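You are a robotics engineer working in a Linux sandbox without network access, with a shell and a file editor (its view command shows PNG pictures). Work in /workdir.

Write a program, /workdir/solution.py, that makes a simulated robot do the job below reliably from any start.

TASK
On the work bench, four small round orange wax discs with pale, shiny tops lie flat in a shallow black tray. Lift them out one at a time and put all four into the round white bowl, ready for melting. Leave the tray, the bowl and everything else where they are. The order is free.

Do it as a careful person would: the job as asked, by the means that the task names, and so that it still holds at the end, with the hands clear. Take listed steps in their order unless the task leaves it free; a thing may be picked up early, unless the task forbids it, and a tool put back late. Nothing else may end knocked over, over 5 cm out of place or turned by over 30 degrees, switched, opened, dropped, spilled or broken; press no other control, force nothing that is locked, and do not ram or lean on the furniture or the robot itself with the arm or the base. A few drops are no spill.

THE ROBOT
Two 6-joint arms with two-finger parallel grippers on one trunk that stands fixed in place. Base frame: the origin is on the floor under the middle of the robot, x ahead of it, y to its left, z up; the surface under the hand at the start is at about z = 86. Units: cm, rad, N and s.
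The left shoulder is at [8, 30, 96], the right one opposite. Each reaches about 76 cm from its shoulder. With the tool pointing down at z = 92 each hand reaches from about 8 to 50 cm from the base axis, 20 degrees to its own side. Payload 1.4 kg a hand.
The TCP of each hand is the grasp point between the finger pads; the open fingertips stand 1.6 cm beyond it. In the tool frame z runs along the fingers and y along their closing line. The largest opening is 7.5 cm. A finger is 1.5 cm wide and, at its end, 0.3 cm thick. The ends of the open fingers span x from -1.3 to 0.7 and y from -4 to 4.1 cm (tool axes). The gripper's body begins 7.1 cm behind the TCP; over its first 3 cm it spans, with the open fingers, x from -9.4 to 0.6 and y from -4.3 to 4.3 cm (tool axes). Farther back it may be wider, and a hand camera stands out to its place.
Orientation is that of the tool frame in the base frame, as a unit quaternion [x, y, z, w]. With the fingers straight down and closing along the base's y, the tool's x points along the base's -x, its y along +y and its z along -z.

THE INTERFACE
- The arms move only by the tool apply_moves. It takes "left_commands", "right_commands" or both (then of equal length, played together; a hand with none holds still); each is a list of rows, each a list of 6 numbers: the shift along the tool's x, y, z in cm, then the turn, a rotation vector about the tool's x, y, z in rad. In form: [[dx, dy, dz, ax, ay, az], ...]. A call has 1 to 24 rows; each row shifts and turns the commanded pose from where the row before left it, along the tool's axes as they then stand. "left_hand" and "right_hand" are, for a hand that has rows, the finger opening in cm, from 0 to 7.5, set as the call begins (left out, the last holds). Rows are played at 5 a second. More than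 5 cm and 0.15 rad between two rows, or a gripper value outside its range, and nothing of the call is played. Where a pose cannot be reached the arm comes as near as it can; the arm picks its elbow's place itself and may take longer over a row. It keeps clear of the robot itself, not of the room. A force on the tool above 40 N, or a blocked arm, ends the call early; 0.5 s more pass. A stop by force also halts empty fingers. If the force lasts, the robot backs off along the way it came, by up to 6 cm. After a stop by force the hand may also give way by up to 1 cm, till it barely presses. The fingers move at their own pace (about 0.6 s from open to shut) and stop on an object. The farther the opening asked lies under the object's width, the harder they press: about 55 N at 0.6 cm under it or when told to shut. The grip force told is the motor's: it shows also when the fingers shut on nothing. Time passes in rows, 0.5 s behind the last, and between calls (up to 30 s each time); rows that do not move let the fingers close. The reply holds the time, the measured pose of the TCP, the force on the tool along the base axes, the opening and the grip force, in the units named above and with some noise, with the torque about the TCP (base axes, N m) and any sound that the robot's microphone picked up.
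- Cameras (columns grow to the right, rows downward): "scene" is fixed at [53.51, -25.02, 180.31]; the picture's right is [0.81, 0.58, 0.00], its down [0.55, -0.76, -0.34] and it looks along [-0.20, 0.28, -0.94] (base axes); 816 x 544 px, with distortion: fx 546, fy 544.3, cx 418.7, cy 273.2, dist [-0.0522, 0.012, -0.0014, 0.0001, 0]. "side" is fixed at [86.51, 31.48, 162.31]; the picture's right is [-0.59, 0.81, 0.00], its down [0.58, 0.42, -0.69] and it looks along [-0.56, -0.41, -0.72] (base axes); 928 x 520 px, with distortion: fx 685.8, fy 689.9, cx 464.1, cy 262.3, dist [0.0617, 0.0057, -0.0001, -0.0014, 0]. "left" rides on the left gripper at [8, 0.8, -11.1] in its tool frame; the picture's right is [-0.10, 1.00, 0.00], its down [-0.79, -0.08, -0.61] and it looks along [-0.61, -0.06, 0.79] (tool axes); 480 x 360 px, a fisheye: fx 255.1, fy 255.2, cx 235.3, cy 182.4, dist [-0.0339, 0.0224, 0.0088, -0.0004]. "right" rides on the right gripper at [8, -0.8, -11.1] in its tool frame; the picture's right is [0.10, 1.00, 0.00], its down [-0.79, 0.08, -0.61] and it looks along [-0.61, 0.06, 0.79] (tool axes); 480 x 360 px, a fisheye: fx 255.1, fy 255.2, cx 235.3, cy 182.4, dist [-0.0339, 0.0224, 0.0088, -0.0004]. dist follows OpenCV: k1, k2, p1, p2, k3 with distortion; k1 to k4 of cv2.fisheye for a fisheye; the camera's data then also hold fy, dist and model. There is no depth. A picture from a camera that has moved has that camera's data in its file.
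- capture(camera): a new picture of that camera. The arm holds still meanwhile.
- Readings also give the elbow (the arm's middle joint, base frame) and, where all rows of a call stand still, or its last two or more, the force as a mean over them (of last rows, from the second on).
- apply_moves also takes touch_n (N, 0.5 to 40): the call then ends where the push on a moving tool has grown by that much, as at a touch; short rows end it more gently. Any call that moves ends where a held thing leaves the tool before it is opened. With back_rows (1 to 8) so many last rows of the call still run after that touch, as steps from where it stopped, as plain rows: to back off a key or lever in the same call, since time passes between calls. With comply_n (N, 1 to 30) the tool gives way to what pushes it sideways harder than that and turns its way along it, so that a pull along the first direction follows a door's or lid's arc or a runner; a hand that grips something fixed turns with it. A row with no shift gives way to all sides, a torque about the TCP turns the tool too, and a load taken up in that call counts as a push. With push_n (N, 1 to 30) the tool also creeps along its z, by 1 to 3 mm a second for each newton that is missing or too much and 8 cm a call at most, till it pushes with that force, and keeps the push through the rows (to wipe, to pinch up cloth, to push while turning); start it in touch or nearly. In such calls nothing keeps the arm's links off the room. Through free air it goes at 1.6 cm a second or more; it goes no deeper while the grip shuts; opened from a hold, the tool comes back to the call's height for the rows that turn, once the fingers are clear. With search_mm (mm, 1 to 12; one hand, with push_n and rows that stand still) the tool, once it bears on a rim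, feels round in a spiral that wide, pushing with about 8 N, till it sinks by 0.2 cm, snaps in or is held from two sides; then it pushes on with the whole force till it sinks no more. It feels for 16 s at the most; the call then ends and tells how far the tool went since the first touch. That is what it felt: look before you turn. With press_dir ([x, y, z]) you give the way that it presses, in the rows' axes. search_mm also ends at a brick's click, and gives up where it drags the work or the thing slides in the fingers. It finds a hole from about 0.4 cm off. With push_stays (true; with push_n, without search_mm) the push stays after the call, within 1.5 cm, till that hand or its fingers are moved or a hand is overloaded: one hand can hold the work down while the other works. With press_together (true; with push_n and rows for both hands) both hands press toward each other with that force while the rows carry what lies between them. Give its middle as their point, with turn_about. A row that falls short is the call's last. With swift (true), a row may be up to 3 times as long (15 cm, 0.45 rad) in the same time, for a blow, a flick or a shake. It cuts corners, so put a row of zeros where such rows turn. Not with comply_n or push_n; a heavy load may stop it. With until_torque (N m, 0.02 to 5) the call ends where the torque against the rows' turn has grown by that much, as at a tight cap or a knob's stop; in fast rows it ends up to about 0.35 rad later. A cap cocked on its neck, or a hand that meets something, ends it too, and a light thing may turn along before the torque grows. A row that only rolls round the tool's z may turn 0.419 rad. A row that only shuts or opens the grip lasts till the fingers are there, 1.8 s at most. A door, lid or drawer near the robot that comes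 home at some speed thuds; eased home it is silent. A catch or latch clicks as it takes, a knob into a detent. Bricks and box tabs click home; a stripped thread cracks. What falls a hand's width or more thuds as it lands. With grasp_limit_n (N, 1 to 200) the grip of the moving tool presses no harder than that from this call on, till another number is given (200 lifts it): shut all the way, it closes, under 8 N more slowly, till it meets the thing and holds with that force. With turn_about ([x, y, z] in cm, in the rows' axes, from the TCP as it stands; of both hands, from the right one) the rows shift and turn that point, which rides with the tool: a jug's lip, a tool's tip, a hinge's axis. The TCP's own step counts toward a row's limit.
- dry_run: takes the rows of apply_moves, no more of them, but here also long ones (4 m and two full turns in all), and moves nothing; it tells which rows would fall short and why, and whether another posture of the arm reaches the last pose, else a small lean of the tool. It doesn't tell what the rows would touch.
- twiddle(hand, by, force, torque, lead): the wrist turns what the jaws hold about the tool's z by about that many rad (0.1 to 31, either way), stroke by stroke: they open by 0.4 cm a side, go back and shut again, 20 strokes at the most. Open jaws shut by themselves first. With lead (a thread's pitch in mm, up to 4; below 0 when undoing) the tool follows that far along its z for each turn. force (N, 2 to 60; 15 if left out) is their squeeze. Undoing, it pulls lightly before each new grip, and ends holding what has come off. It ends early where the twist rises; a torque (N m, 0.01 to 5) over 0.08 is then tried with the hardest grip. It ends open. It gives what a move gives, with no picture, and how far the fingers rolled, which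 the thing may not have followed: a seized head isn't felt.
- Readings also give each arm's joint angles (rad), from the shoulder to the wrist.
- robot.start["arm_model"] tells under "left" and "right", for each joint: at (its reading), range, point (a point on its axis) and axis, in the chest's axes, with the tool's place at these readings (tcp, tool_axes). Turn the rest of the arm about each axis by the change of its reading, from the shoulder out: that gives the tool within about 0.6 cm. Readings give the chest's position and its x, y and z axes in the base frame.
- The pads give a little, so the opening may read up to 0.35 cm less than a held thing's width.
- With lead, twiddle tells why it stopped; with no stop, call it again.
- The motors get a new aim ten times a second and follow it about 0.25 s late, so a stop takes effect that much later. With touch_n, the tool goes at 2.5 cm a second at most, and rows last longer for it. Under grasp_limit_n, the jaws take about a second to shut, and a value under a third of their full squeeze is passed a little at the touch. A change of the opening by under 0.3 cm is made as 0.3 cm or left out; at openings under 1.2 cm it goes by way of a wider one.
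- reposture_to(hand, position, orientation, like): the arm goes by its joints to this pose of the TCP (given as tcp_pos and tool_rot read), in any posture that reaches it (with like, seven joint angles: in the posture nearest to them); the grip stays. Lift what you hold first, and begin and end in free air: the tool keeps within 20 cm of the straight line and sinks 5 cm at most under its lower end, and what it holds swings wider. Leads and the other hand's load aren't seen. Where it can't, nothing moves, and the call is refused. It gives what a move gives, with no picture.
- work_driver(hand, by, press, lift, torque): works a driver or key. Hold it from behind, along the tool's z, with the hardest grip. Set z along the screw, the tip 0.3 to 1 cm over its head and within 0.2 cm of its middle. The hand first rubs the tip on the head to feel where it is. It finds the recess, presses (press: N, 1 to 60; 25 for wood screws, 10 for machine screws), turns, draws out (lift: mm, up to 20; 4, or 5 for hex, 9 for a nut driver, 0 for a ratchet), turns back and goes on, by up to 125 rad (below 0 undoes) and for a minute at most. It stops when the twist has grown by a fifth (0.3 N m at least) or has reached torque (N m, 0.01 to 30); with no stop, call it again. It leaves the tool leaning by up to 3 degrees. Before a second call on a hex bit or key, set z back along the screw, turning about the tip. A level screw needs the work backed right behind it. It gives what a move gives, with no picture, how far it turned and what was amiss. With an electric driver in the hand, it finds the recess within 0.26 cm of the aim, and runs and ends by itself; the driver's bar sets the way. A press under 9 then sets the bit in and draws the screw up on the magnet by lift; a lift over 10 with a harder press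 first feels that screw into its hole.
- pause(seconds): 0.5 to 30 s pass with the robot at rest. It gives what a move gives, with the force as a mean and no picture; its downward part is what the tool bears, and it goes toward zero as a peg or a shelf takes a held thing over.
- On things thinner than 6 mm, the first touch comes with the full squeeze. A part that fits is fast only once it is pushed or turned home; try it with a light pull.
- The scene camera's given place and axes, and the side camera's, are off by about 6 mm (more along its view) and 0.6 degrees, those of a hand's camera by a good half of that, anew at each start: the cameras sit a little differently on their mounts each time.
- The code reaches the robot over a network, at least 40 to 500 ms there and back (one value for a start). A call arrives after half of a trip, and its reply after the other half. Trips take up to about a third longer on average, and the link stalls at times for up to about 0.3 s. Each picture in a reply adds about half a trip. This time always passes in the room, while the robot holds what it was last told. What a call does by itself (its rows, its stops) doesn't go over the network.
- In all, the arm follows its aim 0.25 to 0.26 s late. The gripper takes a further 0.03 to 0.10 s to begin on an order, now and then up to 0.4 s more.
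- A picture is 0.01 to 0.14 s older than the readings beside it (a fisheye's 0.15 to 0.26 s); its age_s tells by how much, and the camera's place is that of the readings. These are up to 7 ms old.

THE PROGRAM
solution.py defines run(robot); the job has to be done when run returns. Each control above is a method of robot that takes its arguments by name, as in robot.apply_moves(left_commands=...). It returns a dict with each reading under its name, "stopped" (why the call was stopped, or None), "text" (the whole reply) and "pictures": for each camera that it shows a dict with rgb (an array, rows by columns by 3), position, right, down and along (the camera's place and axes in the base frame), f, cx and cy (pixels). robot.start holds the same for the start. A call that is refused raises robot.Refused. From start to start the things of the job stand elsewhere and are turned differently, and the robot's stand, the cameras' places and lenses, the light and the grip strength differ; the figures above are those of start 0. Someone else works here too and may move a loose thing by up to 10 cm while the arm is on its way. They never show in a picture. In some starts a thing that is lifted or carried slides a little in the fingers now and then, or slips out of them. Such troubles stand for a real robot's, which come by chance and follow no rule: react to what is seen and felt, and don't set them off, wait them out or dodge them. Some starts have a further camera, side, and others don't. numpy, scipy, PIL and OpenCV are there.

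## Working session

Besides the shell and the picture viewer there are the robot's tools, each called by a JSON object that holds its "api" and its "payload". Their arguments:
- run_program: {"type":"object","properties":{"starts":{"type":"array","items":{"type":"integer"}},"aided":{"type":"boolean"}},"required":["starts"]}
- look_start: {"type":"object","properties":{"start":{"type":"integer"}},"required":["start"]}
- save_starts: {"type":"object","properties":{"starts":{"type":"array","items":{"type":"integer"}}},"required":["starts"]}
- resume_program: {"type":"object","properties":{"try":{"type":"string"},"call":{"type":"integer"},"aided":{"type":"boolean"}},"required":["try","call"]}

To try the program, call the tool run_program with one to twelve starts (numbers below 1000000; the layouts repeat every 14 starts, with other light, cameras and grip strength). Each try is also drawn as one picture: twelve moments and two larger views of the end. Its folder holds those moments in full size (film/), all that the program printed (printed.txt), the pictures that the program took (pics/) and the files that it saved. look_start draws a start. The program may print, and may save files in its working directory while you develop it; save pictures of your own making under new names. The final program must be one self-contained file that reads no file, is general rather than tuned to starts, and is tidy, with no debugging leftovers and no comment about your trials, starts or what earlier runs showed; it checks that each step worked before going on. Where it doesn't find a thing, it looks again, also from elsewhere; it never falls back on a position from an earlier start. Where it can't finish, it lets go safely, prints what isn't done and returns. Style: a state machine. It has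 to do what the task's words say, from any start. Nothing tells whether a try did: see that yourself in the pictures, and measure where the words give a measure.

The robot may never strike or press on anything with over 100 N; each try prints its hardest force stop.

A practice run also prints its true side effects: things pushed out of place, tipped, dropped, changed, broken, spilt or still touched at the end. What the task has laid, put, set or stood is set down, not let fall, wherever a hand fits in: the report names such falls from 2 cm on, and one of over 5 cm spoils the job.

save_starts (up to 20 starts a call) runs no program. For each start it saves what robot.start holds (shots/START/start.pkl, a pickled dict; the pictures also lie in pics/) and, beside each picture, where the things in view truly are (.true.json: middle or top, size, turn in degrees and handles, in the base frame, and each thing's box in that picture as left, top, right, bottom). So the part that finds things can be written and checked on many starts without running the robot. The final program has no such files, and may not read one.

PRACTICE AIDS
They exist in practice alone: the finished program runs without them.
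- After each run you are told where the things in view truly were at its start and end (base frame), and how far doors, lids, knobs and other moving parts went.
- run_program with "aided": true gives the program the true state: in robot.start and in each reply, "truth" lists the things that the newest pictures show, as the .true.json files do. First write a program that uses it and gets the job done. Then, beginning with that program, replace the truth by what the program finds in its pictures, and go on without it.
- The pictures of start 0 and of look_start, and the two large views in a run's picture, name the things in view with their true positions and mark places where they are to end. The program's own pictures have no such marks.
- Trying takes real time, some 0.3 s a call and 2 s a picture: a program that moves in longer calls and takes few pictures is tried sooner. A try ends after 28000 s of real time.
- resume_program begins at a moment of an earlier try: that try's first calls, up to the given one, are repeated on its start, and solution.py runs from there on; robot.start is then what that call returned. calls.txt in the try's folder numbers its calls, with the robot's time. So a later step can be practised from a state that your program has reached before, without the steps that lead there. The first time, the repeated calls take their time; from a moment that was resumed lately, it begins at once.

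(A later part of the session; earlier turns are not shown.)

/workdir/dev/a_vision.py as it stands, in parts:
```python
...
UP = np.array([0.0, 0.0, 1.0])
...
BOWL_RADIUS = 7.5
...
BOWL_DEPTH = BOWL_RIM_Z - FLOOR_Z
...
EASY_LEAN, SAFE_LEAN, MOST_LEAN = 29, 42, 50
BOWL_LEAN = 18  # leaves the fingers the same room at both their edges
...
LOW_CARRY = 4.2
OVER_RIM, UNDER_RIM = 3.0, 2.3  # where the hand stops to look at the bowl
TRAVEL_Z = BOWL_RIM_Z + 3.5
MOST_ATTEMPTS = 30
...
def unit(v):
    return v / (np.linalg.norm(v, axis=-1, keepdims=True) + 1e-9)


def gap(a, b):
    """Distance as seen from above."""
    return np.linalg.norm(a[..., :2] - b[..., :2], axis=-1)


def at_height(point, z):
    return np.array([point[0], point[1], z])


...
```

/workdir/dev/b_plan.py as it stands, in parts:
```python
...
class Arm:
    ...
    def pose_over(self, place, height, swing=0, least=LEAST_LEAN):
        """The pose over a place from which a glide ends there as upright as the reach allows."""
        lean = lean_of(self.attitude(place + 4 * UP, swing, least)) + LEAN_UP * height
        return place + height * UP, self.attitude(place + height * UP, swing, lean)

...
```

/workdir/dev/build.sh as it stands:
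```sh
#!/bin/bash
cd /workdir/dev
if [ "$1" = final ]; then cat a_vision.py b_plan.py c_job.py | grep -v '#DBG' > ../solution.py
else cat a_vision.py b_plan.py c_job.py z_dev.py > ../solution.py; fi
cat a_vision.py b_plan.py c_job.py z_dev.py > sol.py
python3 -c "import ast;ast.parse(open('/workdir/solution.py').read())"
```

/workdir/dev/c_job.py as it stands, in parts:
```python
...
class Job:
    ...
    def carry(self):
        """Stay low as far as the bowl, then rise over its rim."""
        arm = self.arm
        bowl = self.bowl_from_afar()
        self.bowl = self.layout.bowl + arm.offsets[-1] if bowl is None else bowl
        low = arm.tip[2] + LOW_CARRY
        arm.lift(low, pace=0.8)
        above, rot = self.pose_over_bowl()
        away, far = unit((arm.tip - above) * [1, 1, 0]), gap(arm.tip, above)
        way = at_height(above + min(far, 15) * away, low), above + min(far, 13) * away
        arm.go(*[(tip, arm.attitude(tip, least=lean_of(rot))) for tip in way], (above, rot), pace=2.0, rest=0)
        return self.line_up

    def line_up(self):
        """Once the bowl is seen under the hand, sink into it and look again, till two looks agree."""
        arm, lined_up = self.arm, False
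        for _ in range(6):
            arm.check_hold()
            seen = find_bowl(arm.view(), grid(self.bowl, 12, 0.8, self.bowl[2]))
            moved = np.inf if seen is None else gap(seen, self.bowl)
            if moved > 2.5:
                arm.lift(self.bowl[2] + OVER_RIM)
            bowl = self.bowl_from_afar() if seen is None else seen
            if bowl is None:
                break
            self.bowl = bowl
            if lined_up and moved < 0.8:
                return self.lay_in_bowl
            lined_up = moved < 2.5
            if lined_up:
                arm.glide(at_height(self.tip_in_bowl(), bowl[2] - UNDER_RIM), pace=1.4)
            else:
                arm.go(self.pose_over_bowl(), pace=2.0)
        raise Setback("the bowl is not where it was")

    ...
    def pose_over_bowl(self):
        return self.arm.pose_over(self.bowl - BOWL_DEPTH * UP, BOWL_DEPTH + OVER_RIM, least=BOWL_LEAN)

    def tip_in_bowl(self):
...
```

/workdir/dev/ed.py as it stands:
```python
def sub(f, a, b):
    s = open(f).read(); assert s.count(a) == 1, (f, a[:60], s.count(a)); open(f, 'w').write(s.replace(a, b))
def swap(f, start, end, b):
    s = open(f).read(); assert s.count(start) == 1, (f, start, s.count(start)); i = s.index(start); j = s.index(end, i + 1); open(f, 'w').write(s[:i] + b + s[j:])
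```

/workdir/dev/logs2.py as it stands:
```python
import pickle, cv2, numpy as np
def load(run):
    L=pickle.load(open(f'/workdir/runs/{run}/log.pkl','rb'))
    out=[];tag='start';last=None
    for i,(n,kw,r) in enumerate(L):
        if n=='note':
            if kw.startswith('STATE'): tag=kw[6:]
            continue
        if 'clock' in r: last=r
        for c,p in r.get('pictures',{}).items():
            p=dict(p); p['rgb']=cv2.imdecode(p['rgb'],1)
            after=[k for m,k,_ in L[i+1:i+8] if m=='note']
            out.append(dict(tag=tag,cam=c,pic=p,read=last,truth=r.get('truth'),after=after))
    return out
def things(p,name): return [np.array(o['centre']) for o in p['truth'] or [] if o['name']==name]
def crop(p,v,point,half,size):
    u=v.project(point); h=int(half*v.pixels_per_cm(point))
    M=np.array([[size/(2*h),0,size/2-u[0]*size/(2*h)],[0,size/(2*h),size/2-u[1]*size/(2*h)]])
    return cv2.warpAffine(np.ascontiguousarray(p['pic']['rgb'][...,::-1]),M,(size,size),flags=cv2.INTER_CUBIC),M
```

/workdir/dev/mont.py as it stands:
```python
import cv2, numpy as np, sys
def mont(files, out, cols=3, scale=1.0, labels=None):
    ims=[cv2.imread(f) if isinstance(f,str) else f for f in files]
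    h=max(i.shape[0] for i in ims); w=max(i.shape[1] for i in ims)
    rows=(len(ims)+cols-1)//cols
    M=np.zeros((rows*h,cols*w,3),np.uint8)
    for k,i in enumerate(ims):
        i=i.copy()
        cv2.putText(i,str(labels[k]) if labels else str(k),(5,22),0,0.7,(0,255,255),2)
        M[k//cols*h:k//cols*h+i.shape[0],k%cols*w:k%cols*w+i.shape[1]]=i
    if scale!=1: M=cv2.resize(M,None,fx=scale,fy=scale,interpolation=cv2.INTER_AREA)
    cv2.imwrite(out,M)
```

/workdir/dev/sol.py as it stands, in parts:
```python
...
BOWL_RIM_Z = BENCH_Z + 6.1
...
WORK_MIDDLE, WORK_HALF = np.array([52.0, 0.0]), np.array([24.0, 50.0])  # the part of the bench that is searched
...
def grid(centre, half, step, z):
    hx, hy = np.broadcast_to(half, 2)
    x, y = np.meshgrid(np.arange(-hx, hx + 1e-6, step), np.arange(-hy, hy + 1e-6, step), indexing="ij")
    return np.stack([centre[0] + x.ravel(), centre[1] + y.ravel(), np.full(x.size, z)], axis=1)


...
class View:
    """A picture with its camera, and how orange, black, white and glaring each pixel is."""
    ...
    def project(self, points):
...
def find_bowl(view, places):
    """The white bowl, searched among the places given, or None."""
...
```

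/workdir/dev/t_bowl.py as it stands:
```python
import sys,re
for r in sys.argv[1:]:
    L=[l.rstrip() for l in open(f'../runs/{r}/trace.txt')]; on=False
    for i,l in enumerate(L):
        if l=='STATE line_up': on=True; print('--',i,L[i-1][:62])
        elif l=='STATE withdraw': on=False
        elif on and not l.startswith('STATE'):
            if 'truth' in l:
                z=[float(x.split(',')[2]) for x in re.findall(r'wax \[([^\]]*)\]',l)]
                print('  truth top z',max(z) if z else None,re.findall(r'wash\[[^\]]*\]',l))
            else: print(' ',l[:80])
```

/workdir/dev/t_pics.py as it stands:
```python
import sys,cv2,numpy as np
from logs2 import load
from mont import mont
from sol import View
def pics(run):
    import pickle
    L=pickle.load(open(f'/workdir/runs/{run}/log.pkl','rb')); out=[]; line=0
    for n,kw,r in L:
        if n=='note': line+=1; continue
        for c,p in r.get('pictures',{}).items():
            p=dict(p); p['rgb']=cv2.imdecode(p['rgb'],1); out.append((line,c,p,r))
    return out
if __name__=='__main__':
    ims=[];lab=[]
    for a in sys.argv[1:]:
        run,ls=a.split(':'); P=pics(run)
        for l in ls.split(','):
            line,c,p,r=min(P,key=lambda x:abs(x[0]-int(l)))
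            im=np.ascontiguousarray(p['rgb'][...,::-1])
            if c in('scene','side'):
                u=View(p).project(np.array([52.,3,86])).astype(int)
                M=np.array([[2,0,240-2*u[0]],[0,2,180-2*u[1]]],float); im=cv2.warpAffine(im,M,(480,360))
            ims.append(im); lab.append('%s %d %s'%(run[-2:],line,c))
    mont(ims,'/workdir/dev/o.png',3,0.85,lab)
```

```bash
cd /workdir/dev && for r in 022_start46 027_start64 022_start49; do echo == $r; n=$(grep -nE 'held thing' ../runs/$r/trace.txt | head -1 | cut -d: -f1); [ -n "$n" ] && sed -n "$((n-1)),$((n+6))p" ../runs/$r/trace.txt | grep -E 'held|truth|SOUND' | cut -c1-210; done; grep -h 'held thing' ../runs/0{12_start14,15_start20,15_start29,22_start42,25_start0,25_start3}/trace.txt | cut -c1-175
```

```text
== 022_start46
mv l 81.60 tip [49.83 13.65 94.97] lag [ 0.46 -3.76 -0.71] tilt 23.68 w 0.48 0.10 F [-1.7  0.7 -0.5]  stopped in row 14 (left hand): the held thing left the tool; the commanded pose is now the measured one
   truth
== 027_start64
mv l 290.90 tip [51.94  8.63 95.1 ] lag [ -1.51 -10.61  -0.51] tilt 23.84 w 2.32 0.00 F [ 7.6 -3.3  2.9]  stopped in row 10 (left hand): the held thing left the tool; the commanded pose is now the measured one
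   truth make[53.6,-13.2,87.0]y89 wash[53.6,19.6,89.1] wax [50.0,6.6,86.8] wax [55.7,18.8,87.2] wax [56.4,-18.3,87.2] wax [51.3,20.2,87.2]
== 022_start49
mv l 232.20 tip [52.08 22.32 90.73] lag [0.11 0.12 0.45] tilt 16.73 w 2.26 0.00 F [0.6 0.3 0.4]  stopped in row 9 (left hand): the held thing left the tool; the commanded pose is now the measured one
   truth make[53.4,-12.5,87.0]y89 wash[54.0,24.4,89.1] wax [53.1,22.1,87.2] wax [56.2,24.4,87.2] wax [56.3,-17.5,87.2] wax [52.2,25.8,87.2]
mv l 470.50 tip [39.51  2.98 88.47] lag [-0.22  0.07 -2.22] tilt 9.34 w 0.00 0.00 F [-3.7  2.9 -1.5]  stopped in row 6 (left hand): the held thing left the tool; the commanded
mv l 347.30 tip [49.88 -5.24 89.98] lag [ -1.04 -17.71  -5.47] tilt 29.47 w 2.58 0.10 F [-5.9  4.9 -3.4]  stopped in row 1 (left hand): the held thing left the tool; the comma
mv l 80.50 tip [47.98  0.12 90.61] lag [  1.6  -15.    -4.84] tilt 23.28 w 0.99 0.00 F [ 5.6 -4.2  2.2]  stopped in row 5 (left hand): the held thing left the tool; the comman
mv r 121.40 tip [49.98 -8.59 90.82] lag [ 0.1  -0.13 -0.13] tilt 15.51 w 0.43 0.10 F [10.1  3.5  3.3]  stopped in row 5 (right hand): the held thing left the tool; the command
mv r 385.50 tip [58.57 -5.46 89.68] lag [-0.1   0.07 -1.05] tilt 41.86 w 1.87 0.00 F [-5.3 -1.7 -0.8]  stopped in row 7 (right hand): the held thing left the tool; the command
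mv l 307.00 tip [46.34  9.18 91.83] lag [ -0.93 -14.33  -3.44] tilt 23.38 w 1.33 0.00 F [ 0.5 -1.2 -0.7]  stopped in row 11 (left hand): the held thing left the tool; the comm
```

```bash
cd /workdir/dev && r=022_start46; n=$(grep -nE 'held thing' ../runs/$r/trace.txt | head -1 | cut -d: -f1); sed -n "$((n-5)),$((n+45))p" ../runs/$r/trace.txt | grep -E 'STATE|truth|held' | cut -c1-170 | head -14; python3 t_sum2.py $r | cut -c1-120; cat ../runs/$r/printed.txt
```

```text
STATE carry
   truth make[49.2,-11.9,87.0]y89 wash[49.6,18.6,89.1] wax [46.1,-16.9,87.2] wax [51.6,18.0,87.2] wax [52.1,-16.9,87.2] wax [52.1,-7.1,87.2]
mv l 81.60 tip [49.83 13.65 94.97] lag [ 0.46 -3.76 -0.71] tilt 23.68 w 0.48 0.10 F [-1.7  0.7 -0.5]  stopped in row 14 (left hand): the held thing left the tool; the com
STATE withdraw
STATE survey
   truth
STATE choose
STATE approach
   truth
   truth
   truth
STATE shove
== 022_start46

22 l [46.0,-7.0,87.2] b25.9 21.0 0 room 4.0 lean 8 dz0.0 | l23 w3.68 BOWL dz0.0
84 l [52.1,-7.0,87.2] b25.7 29.0 0 room 5.2 lean 8 dz0.0 | l33 w3.68 LOST
132 l  16.3 -15 room 2.6 lean 8 shove [3.0 1.8 0. ] q.84 q.77 q.71 dz-0.1
181 l [53.4,6.6,86.8]t180 b12.6 32.0 45 room 4.6 lean 8 q.78 dz0.1 | l23 w3.68 BOWL dz0.2
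260 r [46.1,-16.9,87.2] b35.7 8.0 0 room 4.0 lean 8 >T dz-0.0 | l8 w3.70 dz0.2
312 l [45.2,-3.3,87.2] b22.3 10.0 0 room 4.1 lean 8 dz0.0 | l16 w3.70 BOWL dz0.1
372 r [52.3,-17.0,87.2] b35.7 12.0 0 room 5.2 lean 8 >T dz0.0 | l11 w3.70 dz0.1
421 l [45.4,-3.0,87.2] b22.0 14.0 0 room 4.0 lean 8 dz-0.0 | l17 w3.68 BOWL dz-0.0
Setback in carry: stopped in row 14 (left hand): the held thing left the tool; the commanded pose is now the measured one
Done: all discs are in the bowl.
attempts 8
```

```bash
cd /workdir/dev && cat > t_clear.py <<'EOF'
import re,glob,sys,numpy as np
C=[];M=[];R=[];Z=[]
for pre in sys.argv[1:]:
  for d in sorted(glob.glob(f'../runs/{pre}_*')):
    L=[l for l in open(d+'/trace.txt')]
    for i,l in enumerate(L):
        if l.startswith('STATE line_up') and 'truth' in L[i+1]:
            D=[np.array(x.split(','),float) for x in re.findall(r'wax \[([^\]]*)\]',L[i+1])]
            m=re.search(r'wash\[([^\]]*)\]',L[i+1])
            if D and m and max(p[2] for p in D)>92:
                p=max(D,key=lambda p:p[2]); C.append(p[2]-0.8-92.1); R.append(np.linalg.norm((p-np.array(m.group(1).split(','),float))[:2]))
            q=[float(x.split()[-1]) for x in L[i+2:i+3] if x.startswith('bowl')]; M+=q
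            for k in range(i+3,i+6):
                if L[k].startswith('mv'): Z.append(float(re.search(r'lag \[([^\]]*)\]',L[k]).group(1).split()[2])); break
P=[0,2,10,50,90,100]
print(len(C),'clear',np.percentile(C,P).round(2),'\nr',np.percentile(R,P).round(2),'\nq',np.percentile(M,P).round(2),'\nlag',np.percentile(Z,P).round(2))
EOF
python3 t_clear.py 027 031; cat ../runs/031_*/trace.txt | grep '^wood' | sort | uniq -c | tail -4;  cat ../runs/031_*/printed.txt | grep Setback | sort | uniq -c | cut -c1-100
```

```text
94 clear [2.   2.29 2.5  2.75 3.1  3.4 ] 
r [0.1  0.1  0.22 0.67 1.4  1.89] 
q [0.71 0.75 0.78 0.83 0.86 0.96] 
lag [-0.31 -0.02  0.31  0.54  0.66  0.8 ]
     75 wood 0.00
      3 wood 0.03
      4 wood 0.06
      6 wood 0.09
      2 Setback in approach: the disc is not where it was
      1 Setback in carry: stopped in row 20 (left hand): the held thing left the tool; the commanded
```

```bash
cd /workdir/dev && python3 - <<'EOF'
from ed import *
A,B,C='a_vision.py','b_plan.py','c_job.py'
sub(A,"OVER_RIM, UNDER_RIM = 3.0, 2.3  # where the hand stops to look at the bowl\n","OVER_RIM, UNDER_RIM = 2.4, 2.3  # where the hand stops to look at the bowl\n")
sub(C,"""        return self.arm.pose_over(self.bowl - BOWL_DEPTH * UP, BOWL_DEPTH + OVER_RIM, least=BOWL_LEAN)
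""","""        \"\"\"Just far enough past the rim for the fingers to go down, so that the disc isn't carried high for long.\"\"\"
        place = self.bowl + 3 * unit((self.arm.tip - self.bowl) * [1, 1, 0])
        return self.arm.pose_over(place - BOWL_DEPTH * UP, BOWL_DEPTH + OVER_RIM, least=BOWL_LEAN)
""")
sub(C,"way = at_height(above + min(far, 15) * away, low), above + min(far, 13) * away","way = at_height(above + min(far, 12) * away, low), above + min(far, 10) * away")
EOF
./build.sh
```

```text
(no output)
```

{"api": "run_program", "payload": {"starts": [79,80,86], "aided": true}}

```text
start 79: the program ran to its end; ended at 287 s after 181 calls; force stops 0; side effects: none; picture: runs/032_start79/film.png
truly, at the start (base frame, cm): wax disc middle [45.0, -17.7, 87.2], turned 90.0 degrees; washing bowl middle [47.5, 17.7, 89.1], turned 148.0 degrees; wax disc middle [45.0, -7.7, 87.2], turned 90.0 degrees; wax disc middle [51.0, -17.7, 87.2], turned 90.0 degrees; wax disc middle [51.0, -7.7, 87.2], turned 90.0 degrees; makeup tray middle [48.0, -12.7, 87.0], turned 90.0 degrees; cleaning cloth middle [45.7, 53.2, 86.3], its own corners [[55.0, 46.6, 86.3], [52.2, 62.1, 86.3], [36.7, 59.6, 86.3], [39.5, 44.1, 86.4]], 100% lying open; tablet drawer middle [52.5, -38.6, 72.8], slid to 0.0 (shut 0.0, open 33.0); comb middle [64.0, 26.3, 86.2], turned -94.0 degrees; dental drawer middle [52.5, 8.5, 72.8], slid to 0.0 (shut 0.0, open 33.0); pill crusher middle [67.0, -35.5, 88.1], turned 0.0 degrees; pill crusher lever middle [67.0, -31.7, 95.6], turned to -75.0 degrees (shut -75.0, open 0.0); battery drawer middle [52.5, 56.2, 72.8], slid to 0.0 (shut 0.0, open 33.0); tablet middle [64.2, -47.3, 86.7], turned -90.0 degrees; saline bottle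 middle [68.0, -19.0, 91.4], turned -90.0 degrees; tablet middle [64.2, -50.5, 86.7], turned -90.0 degrees
truly, at the end (base frame, cm): wax disc middle [47.1, 15.3, 87.2], turned 129.0 degrees; washing bowl middle [47.5, 17.7, 89.1], turned 147.0 degrees; wax disc middle [50.1, 17.6, 87.2], turned 118.0 degrees; wax disc middle [48.1, 20.4, 87.7], turned 139.0 degrees; wax disc middle [45.2, 18.5, 87.2], turned 116.0 degrees; cleaning cloth middle [45.7, 53.2, 86.3], its own corners [[55.0, 46.6, 86.3], [52.2, 62.1, 86.3], [36.7, 59.6, 86.3], [39.5, 44.1, 86.4]], 100% lying open; tablet drawer middle [52.5, -38.6, 72.8], slid to 0.0 (shut 0.0, open 33.0); makeup tray middle [48.5, -12.9, 87.0], turned 89.0 degrees; tablet middle [64.2, -47.3, 86.7], turned -90.0 degrees; second monday morning lid middle [41.1, -74.6, 88.1], turned to -0.0 degrees (shut 0.0, open 115.0); tablet middle [64.2, -50.5, 86.7], turned -90.0 degrees; water jug middle [67.0, 45.3, 92.3], turned 90.0 degrees; battery drawer middle [52.5, 56.2, 72.8], slid to 0.0 (shut 0.0, open 33.0); pill crusher lever middle [67.0, -31.7, 95.6], turned to -75.0 degrees (shut -75.0, open 0.0); tablet middle [64.2, -53.7, 86.7], turned -90.0 degrees; comb middle [64.0, 26.3, 86.2], turned -94.0 degrees
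truly, parts that move: tablet drawer slides from 0 (shut) to 330 (open) mm: 0 at the start, 0 to 0 on the way, 0 at the end; dental drawer slides from 0 (shut) to 330 (open) mm: 0 at the start, 0 to 0 on the way, 0 at the end; pill crusher lever turns from -75 (shut) to 0 (open) degrees: -75 at the start, -75 to -75 on the way, -75 at the end; battery drawer slides from 0 (shut) to 330 (open) mm: 0 at the start, 0 to 0 on the way, 0 at the end; second monday morning lid turns from 0 (shut) to 115 (open) degrees: -0 at the start, -0 to -0 on the way, -0 at the end; battery tester slider slides from 0 (shut) to 14 (open) mm: -0 at the start, -0 to -0 on the way, -0 at the end
Done: all discs are in the bowl.
attempts 7

start 80: the program ran to its end; ended at 214 s after 136 calls; force stops 0; side effects: none; picture: runs/032_start80/film.png
truly, at the start (base frame, cm): wax disc middle [40.5, -12.0, 87.2], turned 90.0 degrees; washing bowl middle [44.4, 31.0, 89.1], turned 33.0 degrees; wax disc middle [40.5, -2.0, 87.2], turned 90.0 degrees; wax disc middle [46.5, -12.0, 87.2], turned 90.0 degrees; wax disc middle [46.5, -2.0, 87.2], turned 90.0 degrees; tablet drawer middle [52.5, -38.6, 72.8], slid to 0.0 (shut 0.0, open 33.0); makeup tray middle [43.5, -7.0, 87.0], turned 90.0 degrees; pill crusher middle [67.0, -35.5, 88.1], turned 0.0 degrees; cleaning cloth middle [45.7, 53.2, 86.3], its own corners [[55.0, 46.6, 86.3], [52.2, 62.1, 86.3], [36.7, 59.6, 86.3], [39.5, 44.1, 86.4]], 100% lying open; pill crusher lever middle [67.0, -31.7, 95.6], turned to -75.0 degrees (shut -75.0, open 0.0); comb middle [59.5, 32.0, 86.2], turned -94.0 degrees; saline bottle middle [68.0, -19.0, 91.4], turned -90.0 degrees; saline bottle cap middle [68.0, -19.0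, 96.3], turned -90.0 degrees; tablet middle [64.2, -50.5, 86.7], turned -90.0 degrees; battery tester slider middle [63.2, -6.5, 88.9], slid to -0.0 (shut 0.0, open 1.4); tablet dish middle [66.0, -50.5, 86.6], turned -90.0 degrees
truly, at the end (base frame, cm): wax disc middle [48.8, 26.8, 87.2], turned 139.0 degrees; washing bowl middle [48.0, 24.5, 89.1], turned 33.0 degrees; wax disc middle [50.3, 23.3, 87.2], turned 120.0 degrees; wax disc middle [48.3, 21.7, 88.0], turned 127.0 degrees; wax disc middle [45.6, 24.9, 87.2], turned 121.0 degrees; cleaning cloth middle [45.7, 53.2, 86.3], its own corners [[55.0, 46.6, 86.3], [52.2, 62.1, 86.3], [36.7, 59.6, 86.3], [39.5, 44.1, 86.4]], 100% lying open; comb middle [59.5, 32.0, 86.2], turned -94.0 degrees; tablet drawer middle [52.5, -38.6, 72.8], slid to 0.0 (shut 0.0, open 33.0); water jug middle [62.5, 51.0, 92.3], turned 90.0 degrees; pill crusher lever middle [67.0, -31.7, 95.6], turned to -75.0 degrees (shut -75.0, open 0.0); makeup tray middle [44.0, -6.7, 87.0], turned 90.0 degrees; folded glasses middle [50.0, 71.0, 88.1], turned -100.0 degrees; second monday morning lid middle [41.1, -74.6, 88.1], turned to -0.0 degrees (shut 0.0, open 115.0); pill crusher middle [67.0, -35.5, 88.1], turned 0.0 degrees; toothbrush middle [67.0, 32.0, 86.7], turned -94.0 degrees; tablet dish middle [66.0, -50.5, 86.6], turned -90.0 degrees
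truly, parts that move: tablet drawer slides from 0 (shut) to 330 (open) mm: 0 at the start, 0 to 0 on the way, 0 at the end; pill crusher lever turns from -75 (shut) to 0 (open) degrees: -75 at the start, -75 to -75 on the way, -75 at the end; battery tester slider slides from 0 (shut) to 14 (open) mm: -0 at the start, -0 to -0 on the way, -0 at the end; battery drawer slides from 0 (shut) to 330 (open) mm: 0 at the start, 0 to 0 on the way, 0 at the end; dental drawer slides from 0 (shut) to 330 (open) mm: 0 at the start, 0 to 0 on the way, 0 at the end; second monday morning lid turns from 0 (shut) to 115 (open) degrees: -0 at the start, -0 to -0 on the way, -0 at the end
Setback in approach: the bowl has been moved
Done: all discs are in the bowl.
attempts 6

start 86: the program ran to its end; ended at 398 s after 212 calls; force stops 0; side effects: none; picture: runs/032_start86/film.png
truly, at the start (base frame, cm): wax disc middle [55.0, -22.7, 87.2], turned 90.0 degrees; washing bowl middle [52.5, 18.8, 89.1], turned -169.0 degrees; wax disc middle [55.0, -12.7, 87.2], turned 90.0 degrees; wax disc middle [61.0, -22.7, 87.2], turned 90.0 degrees; wax disc middle [61.0, -12.7, 87.2], turned 90.0 degrees; makeup tray middle [58.0, -17.7, 87.0], turned 90.0 degrees; cleaning cloth middle [55.7, 48.2, 86.3], its own corners [[65.0, 41.6, 86.3], [62.2, 57.1, 86.3], [46.7, 54.6, 86.3], [49.5, 39.1, 86.4]], 100% lying open; tablet drawer middle [62.5, -43.6, 72.8], slid to 0.0 (shut 0.0, open 33.0); battery drawer middle [62.5, 51.2, 72.8], slid to 0.0 (shut 0.0, open 33.0); comb middle [74.0, 21.3, 86.2], turned -94.0 degrees; pill crusher lever middle [77.0, -36.7, 95.6], turned to -75.0 degrees (shut -75.0, open 0.0); dental drawer middle [62.5, 3.5,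 72.8], slid to 0.0 (shut 0.0, open 33.0); pill crusher middle [77.0, -40.5, 88.1], turned 0.0 degrees; saline bottle middle [78.0, -24.0, 91.4], turned -90.0 degrees; water jug middle [77.0, 40.3, 92.3], turned 90.0 degrees; saline bottle cap middle [78.0, -24.0, 96.3], turned -90.0 degrees
truly, at the end (base frame, cm): wax disc middle [50.2, 17.2, 87.9], turned 160.0 degrees; washing bowl middle [52.5, 18.8, 89.1], turned -169.0 degrees; wax disc middle [54.9, 18.6, 87.2], turned 116.0 degrees; wax disc middle [53.8, 15.7, 87.9], turned -33.0 degrees; wax disc middle [50.8, 20.0, 87.2], turned 112.0 degrees; cleaning cloth middle [55.7, 48.2, 86.3], its own corners [[65.0, 41.6, 86.3], [62.2, 57.1, 86.3], [46.7, 54.6, 86.3], [49.5, 39.1, 86.4]], 100% lying open; makeup tray middle [58.4, -18.8, 87.0], turned 90.0 degrees; folded glasses middle [60.0, 66.0, 88.1], turned -100.0 degrees; tablet drawer middle [62.5, -43.6, 72.8], slid to 0.0 (shut 0.0, open 33.0); battery drawer middle [62.5, 51.2, 72.8], slid to 0.0 (shut 0.0, open 33.0)
truly, parts that move: tablet drawer slides from 0 (shut) to 330 (open) mm: 0 at the start, 0 to 0 on the way, 0 at the end; battery drawer slides from 0 (shut) to 330 (open) mm: 0 at the start, 0 to 0 on the way, 0 at the end; pill crusher lever turns from -75 (shut) to 0 (open) degrees: -75 at the start, -75 to -75 on the way, -75 at the end; dental drawer slides from 0 (shut) to 330 (open) mm: 0 at the start, 0 to 0 on the way, 0 at the end; battery tester slider slides from 0 (shut) to 14 (open) mm: -0 at the start, -0 to -0 on the way, -0 at the end
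Done: all discs are in the bowl.
attempts 8
```

```bash
cd /workdir/dev && python3 t_clear.py 032; python3 t_sum2.py 032_start86 032_start80 | cut -c1-120; python3 t_bowl.py 032_start86 | tail -13; python3 - <<'EOF'
import sys; sys.path.insert(0,'/workdir/dev')
from t_pics import pics
from sol import *
from mont import mont
import glob,os
ims=[];lab=[]
for d in sorted(glob.glob('/workdir/runs/032_*'))+sorted(glob.glob('/workdir/runs/031_*'))[:9]:
    run=os.path.basename(d); line,c,p,r=[x for x in pics(run) if x[1]=='scene'][-1]
    v=View(p); b=find_bowl(v,grid(WORK_MIDDLE,WORK_HALF,0.8,BOWL_RIM_Z)); u=v.project(b)
    M=np.array([[2,0,100-2*u[0]],[0,2,100-2*u[1]]]); ims.append(cv2.warpAffine(np.ascontiguousarray(p['rgb'][...,::-1]),M,(200,200))); lab.append(run[-2:])
mont(ims,'/workdir/dev/o.png',6,1,lab)
EOF
```

```text
12 clear [1.9  1.94 2.11 2.3  2.3  2.3 ] 
r [2.81 2.83 2.91 3.87 4.1  4.3 ] 
q [0.71 0.72 0.74 0.76 0.81 0.81] 
lag [0.16 0.22 0.44 0.55 0.64 0.72]
== 032_start86

25 r [55.0,-12.7,87.2] b31.6 18.0 0 room 4.0 lean 8 >T dz-0.0 | l17 w3.69 dz0.2
82 l [54.4,-9.7,87.2] b28.6 38.0 0 room 4.5 lean 8 dz0.0 | l38 w3.66 BOWL dz0.2
147 r [61.0,-12.7,87.2] b32.6 28.0 0 room 5.2 lean 8 >T dz-0.0 | l27 w3.66 dz0.2
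203 l [54.2,-9.1,87.2] b28.0 32.0 0 room 4.4 lean 8 dz0.0 | l38 w3.66 BOWL dz0.2
269 r [55.2,-22.9,87.2] b41.8 10.0 0 room 4.1 lean 8 >T dz0.0 | l11 w3.66 dz0.0
324 l [54.4,-9.5,87.2] b28.4 33.0 0 room 4.2 lean 8 dz0.1 | l38 w3.69 BOWL dz0.1
390 r [61.4,-23.4,87.2] b43.1 23.0 0 room 5.1 lean 8 >T dz-0.1 | l24 w3.66 dz-0.1
445 l [54.4,-10.3,87.2] b29.2 33.0 0 room 4.1 lean 8 dz0.1 | l39 w3.69 BOWL BLK dz0.8
== 032_start80

20 l [40.5,-2.0,87.2] b33.2 9.0 0 room 4.1 lean 8
38 l [40.5,-2.0,87.2] b27.5 14.0 0 room 4.1 lean 8 dz-0.1 | l6 w3.67 BOWL dz0.1
96 l [46.6,-2.0,87.2] b26.5 18.0 0 room 5.1 lean 8 dz-0.1 | l16 w3.69 BOWL dz0.2
155 l [40.6,-11.9,87.2] b37.1 23.0 0 room 4.1 lean 8 dz-0.1 | l22 w3.69 BOWL dz-0.2
215 r [46.7,-11.8,87.2] b36.3 8.0 0 room 5.1 lean 8 >T dz0.1 | l4 w3.67 dz0.1
264 l [40.0,0.7,87.2] b25.1 8.0 0 room 4.2 lean 8 dz-0.1 | l7 w3.67 BOWL dz0.0
  truth top z 95.2 ['wash[52.5,18.8,89.1]']
  bowl [52.46 18.18 93.16] 0.80
  mv l 381.10 tip [51.66 16.05 92.07] lag [ 0.15 -0.39  0.64] tilt 17.61 w 3.69 11
  truth top z 92.0 ['wash[52.5,18.8,89.1]']
  bowl [52.53 18.25 92.83] 0.85
  spot [-1.03 -1.99  1.55] 14.75 from [ 0.15 -0.21  3.39]
  mv l 383.80 tip [51.34 16.31 90.26] lag [-0.01 -0.34  0.42] tilt 15.48 w 3.69 11
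  mv l 385.50 tip [51.52 16.26 89.75] lag [ 0.   -0.33  0.61] tilt 15.38 w 3.69 11
  mv l 387.20 tip [51.76 16.23 89.56] lag [ 0.23 -0.35  1.12] tilt 15.74 w 3.69 11
  mv l 388.80 tip [51.96 16.18 89.42] lag [ 0.64 -0.41  1.68] tilt 16.05 w 3.69 11
  stop BLOCKED 0.63 1.26 1.68
  mv l 390.10 tip [51.82 16.2  89.46] lag [ 0.51 -0.39  1.02] tilt 15.59 w 3.69 11
  down [ 0.31 -0.05  0.78]
```

View /workdir/dev/o.png

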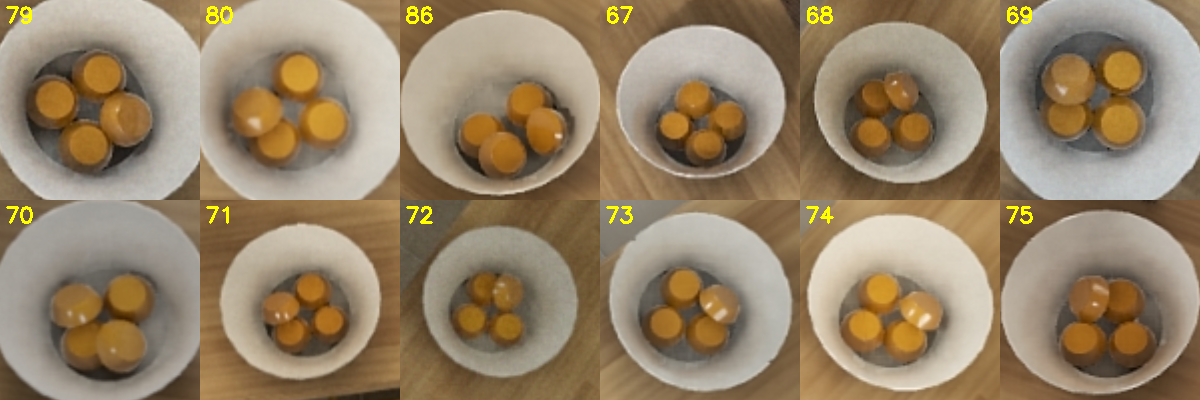

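```bash
cd /workdir/dev && python3 - <<'EOF'
from ed import *
sub('c_job.py',"            lined_up = moved < 2.5\n","            lined_up = moved < 2.5 and gap(arm.tip, bowl) < BOWL_RADIUS - 2.5\n")
EOF
mkdir -p old/v17 && cp a_vision.py b_plan.py c_job.py old/v17/ && ./build.sh final && cd .. && wc -l solution.py && awk 'length>120{print FILENAME": "FNR": "length}' solution.py; grep -nE 'dbg|DBG|open\(|truth|pickle|start [0-9]|trial|earlier' solution.py; python3 - <<'EOF'
import ast,re
src=open('/workdir/solution.py').read(); t=ast.parse(src)
names=[n.name for n in ast.walk(t) if isinstance(n,(ast.FunctionDef,ast.ClassDef))]
names+=[x.id for n in t.body if isinstance(n,ast.Assign) for tg in n.targets for x in ast.walk(tg) if isinstance(x,ast.Name)]
names+=[a.asname or a.name for n in t.body if isinstance(n,(ast.Import,ast.ImportFrom)) for a in n.names]
print('used once:',[n for n in names if len(re.findall(r'\b'+n+r'\b',src))<2])
# locals that are never read
for f in ast.walk(t):
    if isinstance(f,ast.FunctionDef):
        st={x.id for x in ast.walk(f) if isinstance(x,ast.Name) and isinstance(x.ctx,ast.Store)}; ld={x.id for x in ast.walk(f) if isinstance(x,ast.Name) and isinstance(x.ctx,ast.Load)}
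        if st-ld-{'_'}: print(f.name,st-ld)
EOF
diff <(cat dev/old/v15b/{a_vision,b_plan,c_job}.py | grep -v '#DBG') solution.py | grep '^>' | cut -c1-125
```

```text
1034 solution.py
used once: []
> EASY_LEAN, SAFE_LEAN, MOST_LEAN = 29, 42, 50
> OVER_RIM, UNDER_RIM = 2.4, 2.3  # where the hand stops to look at the bowl
>         self.warmth = warmth = red - blue
>     def shows_wood(self, points):
>         return abs(sample(self.warmth, self.project(points)) - self.wood) < 0.25
> 
>         return view.project(Rotation.from_rotvec([x[3], x[4], 0]).apply(ring(x[5], 0, 72)) + x[:3])
>     x = guess = np.r_[place, 0, 0, BOWL_RADIUS - 0.04]  # middle, tilt and radius
>     freedom = np.array([3.0, 3.0, 1.5, 0.05, 0.05, 0.002] if view.fisheye else [3.0, 3.0, 0.1, 0.003, 0.003, 0.1])
>         return np.all(self.view.shows_wood(points) | np.any(known, axis=0) | (self.inland(points) < -1))
>         if lean_of(rot) < (MOST_LEAN if lean == LEAST_LEAN else lean + 0.5):
>     """Where the helper best sets the disc down for the placer: in the tray if it can, else on the bare bench."""
>         if best.cost <= SAFE_LEAN:
>     def lag(self):
>         """How far the hand stays above its aim."""
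>         return self.tcp[2] - self.aim[0][2]
> 
>     @property
>             if push > 0.5 and self.lag > FRICTION_LAG or push > 2 * FRICTION_LAG:
>         if not self.failed_at(plan.place) and self.bowl_has_moved():
>             raise Setback("the bowl has been moved")
>             if arm.lag > FRICTION_LAG + 0.3:
>                 raise Setback("something is in the hand's way")
>         way = at_height(above + min(far, 12) * away, low), above + min(far, 10) * away
>             lined_up = moved < 2.5 and gap(arm.tip, bowl) < BOWL_RADIUS - 2.5
>         if self.relayed is not None and gap(disc, self.relayed) < 2 and plan.cost <= SAFE_LEAN:
>     def bowl_has_moved(self):
>         """An arm may hide the bowl, but wood in its place shows that it has gone."""
>         place = self.layout.bowl + ring(BOWL_RADIUS - 1.5, 0, 32)
>         shares = [np.mean(self.fixed_view(camera).shows_wood(place)) for camera in self.cameras[:1]]
>         return max(shares, default=0.0) > 0.25
> 
>         """Just far enough past the rim for the fingers to go down, so that the disc isn't carried high for long."""
>         place = self.bowl + 3 * unit((self.arm.tip - self.bowl) * [1, 1, 0])
>         return self.arm.pose_over(place - BOWL_DEPTH * UP, BOWL_DEPTH + OVER_RIM, least=BOWL_LEAN)
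```

```bash
cd /workdir/dev && python3 - <<'EOF'
from ed import *
s=open('a_vision.py').read()
if 'the farther the reach' not in s:
    sub('a_vision.py',"EASY_LEAN, SAFE_LEAN, MOST_LEAN = 29, 42, 50\n","EASY_LEAN, SAFE_LEAN, MOST_LEAN = 29, 42, 50  # the farther the reach, the more they have to lean\n")
EOF
cp a_vision.py b_plan.py c_job.py old/v17/ && ./build.sh final && cd .. && sed -n 46,66p solution.py && tail -4 solution.py && md5sum solution.py && ls runs | tail -3
```

```text
    (0.25, 0.03, 1.6), (0.4, 0.04, 1.6), (0.55, 0.1, 1.6), (0.6, 0.2, 1.6), (0.6, 0.3, 1.53),
    (0.6, 0.36, 1.27), (0.6, 0.41, 1.06), (0.6, 0.46, 0.85), (0.6, 0.52, 0.6), (0.6, 0.58, 0.33),
    (0.6, 0.63, 0.05), (0.6, 0.67, -0.25)])

# The handling
LEAST_LEAN = 8  # degrees that the fingers lean away from the shoulder
EASY_LEAN, SAFE_LEAN, MOST_LEAN = 29, 42, 50  # the farther the reach, the more they have to lean
BOWL_LEAN = 18  # leaves the fingers the same room at both their edges
LEAN_AHEAD, LEAN_UP = 2.4, 0.7  # degrees of lean for each cm of a glide
FRICTION_LAG = 1.2  # how far the joints' friction alone may keep the hand above its aim
OPENING = 4.6
GRIP_FORCE = 15
GRIP_PRESS = 0.5  # how far under the ground the hand is aimed while it grips
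SURE_WIDTH = (3.5, 3.85)  # a narrower grip sits on the disc's slope, a wider one holds something else too
SHOVE_LENGTH = 3.6
DRAG_HEIGHT = 1.15  # a little under the disc's top, so that a fingertip bears on it
LOW_CARRY = 4.2
OVER_RIM, UNDER_RIM = 2.4, 2.3  # where the hand stops to look at the bowl
TRAVEL_Z = BOWL_RIM_Z + 3.5
MOST_ATTEMPTS = 30



def run(robot):
    Job(robot).run()
3c78e2ecc242c16a619502e9c4c23fca  solution.py
032_start79
032_start80
032_start86
```

{"api": "run_program", "payload": {"starts": [101]}}

```text
start 101: the program ran to its end; ended at 351 s after 194 calls; force stops 0; side effects: none; picture: runs/033_start101/film.png
truly, at the start (base frame, cm): wax disc middle [46.3, -17.0, 87.2], turned 90.0 degrees; washing bowl middle [47.2, 24.0, 89.1], turned -177.0 degrees; wax disc middle [46.3, -7.0, 87.2], turned 90.0 degrees; wax disc middle [52.3, -17.0, 87.2], turned 90.0 degrees; wax disc middle [52.3, -7.0, 87.2], turned 90.0 degrees; makeup tray middle [49.3, -12.0, 87.0], turned 90.0 degrees; cleaning cloth middle [50.7, 48.2, 86.3], its own corners [[60.0, 41.6, 86.3], [57.2, 57.1, 86.3], [41.7, 54.6, 86.3], [44.5, 39.1, 86.4]], 100% lying open; tablet drawer middle [57.5, -43.6, 72.8], slid to 0.0 (shut 0.0, open 33.0); pill crusher lever middle [72.0, -36.7, 95.6], turned to -75.0 degrees (shut -75.0, open 0.0); pill crusher middle [72.0, -40.5, 88.1], turned 0.0 degrees; saline bottle middle [73.0, -24.0, 91.4], turned -90.0 degrees; battery tester slider middle [69.0, -11.5, 88.9], slid to -0.0 (shut 0.0, open 1.4); saline bottle cap middle [73.0, -24.0, 96.3], turned -90.0 degrees; comb middle [65.3, 27.0, 86.2], turned -94.0 degrees; battery tester middle [67.3, -8.0, 87.5], turned -90.0 degrees; tablet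 middle [69.2, -52.3, 86.7], turned -90.0 degrees
truly, at the end (base frame, cm): wax disc middle [46.9, 21.6, 87.2], turned 137.0 degrees; washing bowl middle [47.2, 24.0, 89.1], turned -177.0 degrees; wax disc middle [49.7, 24.1, 87.2], turned 125.0 degrees; wax disc middle [46.4, 26.7, 88.0], turned 130.0 degrees; wax disc middle [44.8, 24.7, 87.2], turned 131.0 degrees; cleaning cloth middle [50.7, 48.2, 86.3], its own corners [[60.0, 41.6, 86.3], [57.2, 57.1, 86.3], [41.7, 54.6, 86.3], [44.5, 39.1, 86.4]], 100% lying open; makeup tray middle [49.4, -12.4, 87.0], turned 90.0 degrees; folded glasses middle [55.0, 66.0, 88.1], turned -100.0 degrees; tablet drawer middle [57.5, -43.6, 72.8], slid to 0.0 (shut 0.0, open 33.0); water jug middle [68.3, 46.0, 92.3], turned 90.0 degrees; battery drawer middle [57.5, 51.2, 72.8], slid to 0.0 (shut 0.0, open 33.0); comb middle [65.3, 27.0, 86.2], turned -94.0 degrees; pill crusher lever middle [72.0, -36.7, 95.6], turned to -75.0 degrees (shut -75.0, open 0.0); pill crusher middle [72.0, -40.5, 88.1], turned 0.0 degrees; tablet middle [69.2, -55.5, 86.7], turned -90.0 degrees; second monday morning lid middle [46.1, -79.6, 88.1], turned to -0.0 degrees (shut 0.0, open 115.0)
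truly, parts that move: tablet drawer slides from 0 (shut) to 330 (open) mm: 0 at the start, 0 to 0 on the way, 0 at the end; pill crusher lever turns from -75 (shut) to 0 (open) degrees: -75 at the start, -75 to -75 on the way, -75 at the end; battery tester slider slides from 0 (shut) to 14 (open) mm: -0 at the start, -0 to -0 on the way, -0 at the end; battery drawer slides from 0 (shut) to 330 (open) mm: 0 at the start, 0 to 0 on the way, 0 at the end; dental drawer slides from 0 (shut) to 330 (open) mm: 0 at the start, 0 to 0 on the way, 0 at the end; second monday morning lid turns from 0 (shut) to 115 (open) degrees: -0 at the start, -0 to -0 on the way, -0 at the end
Setback in approach: the disc is not where it was
Done: all discs are in the bowl.
```

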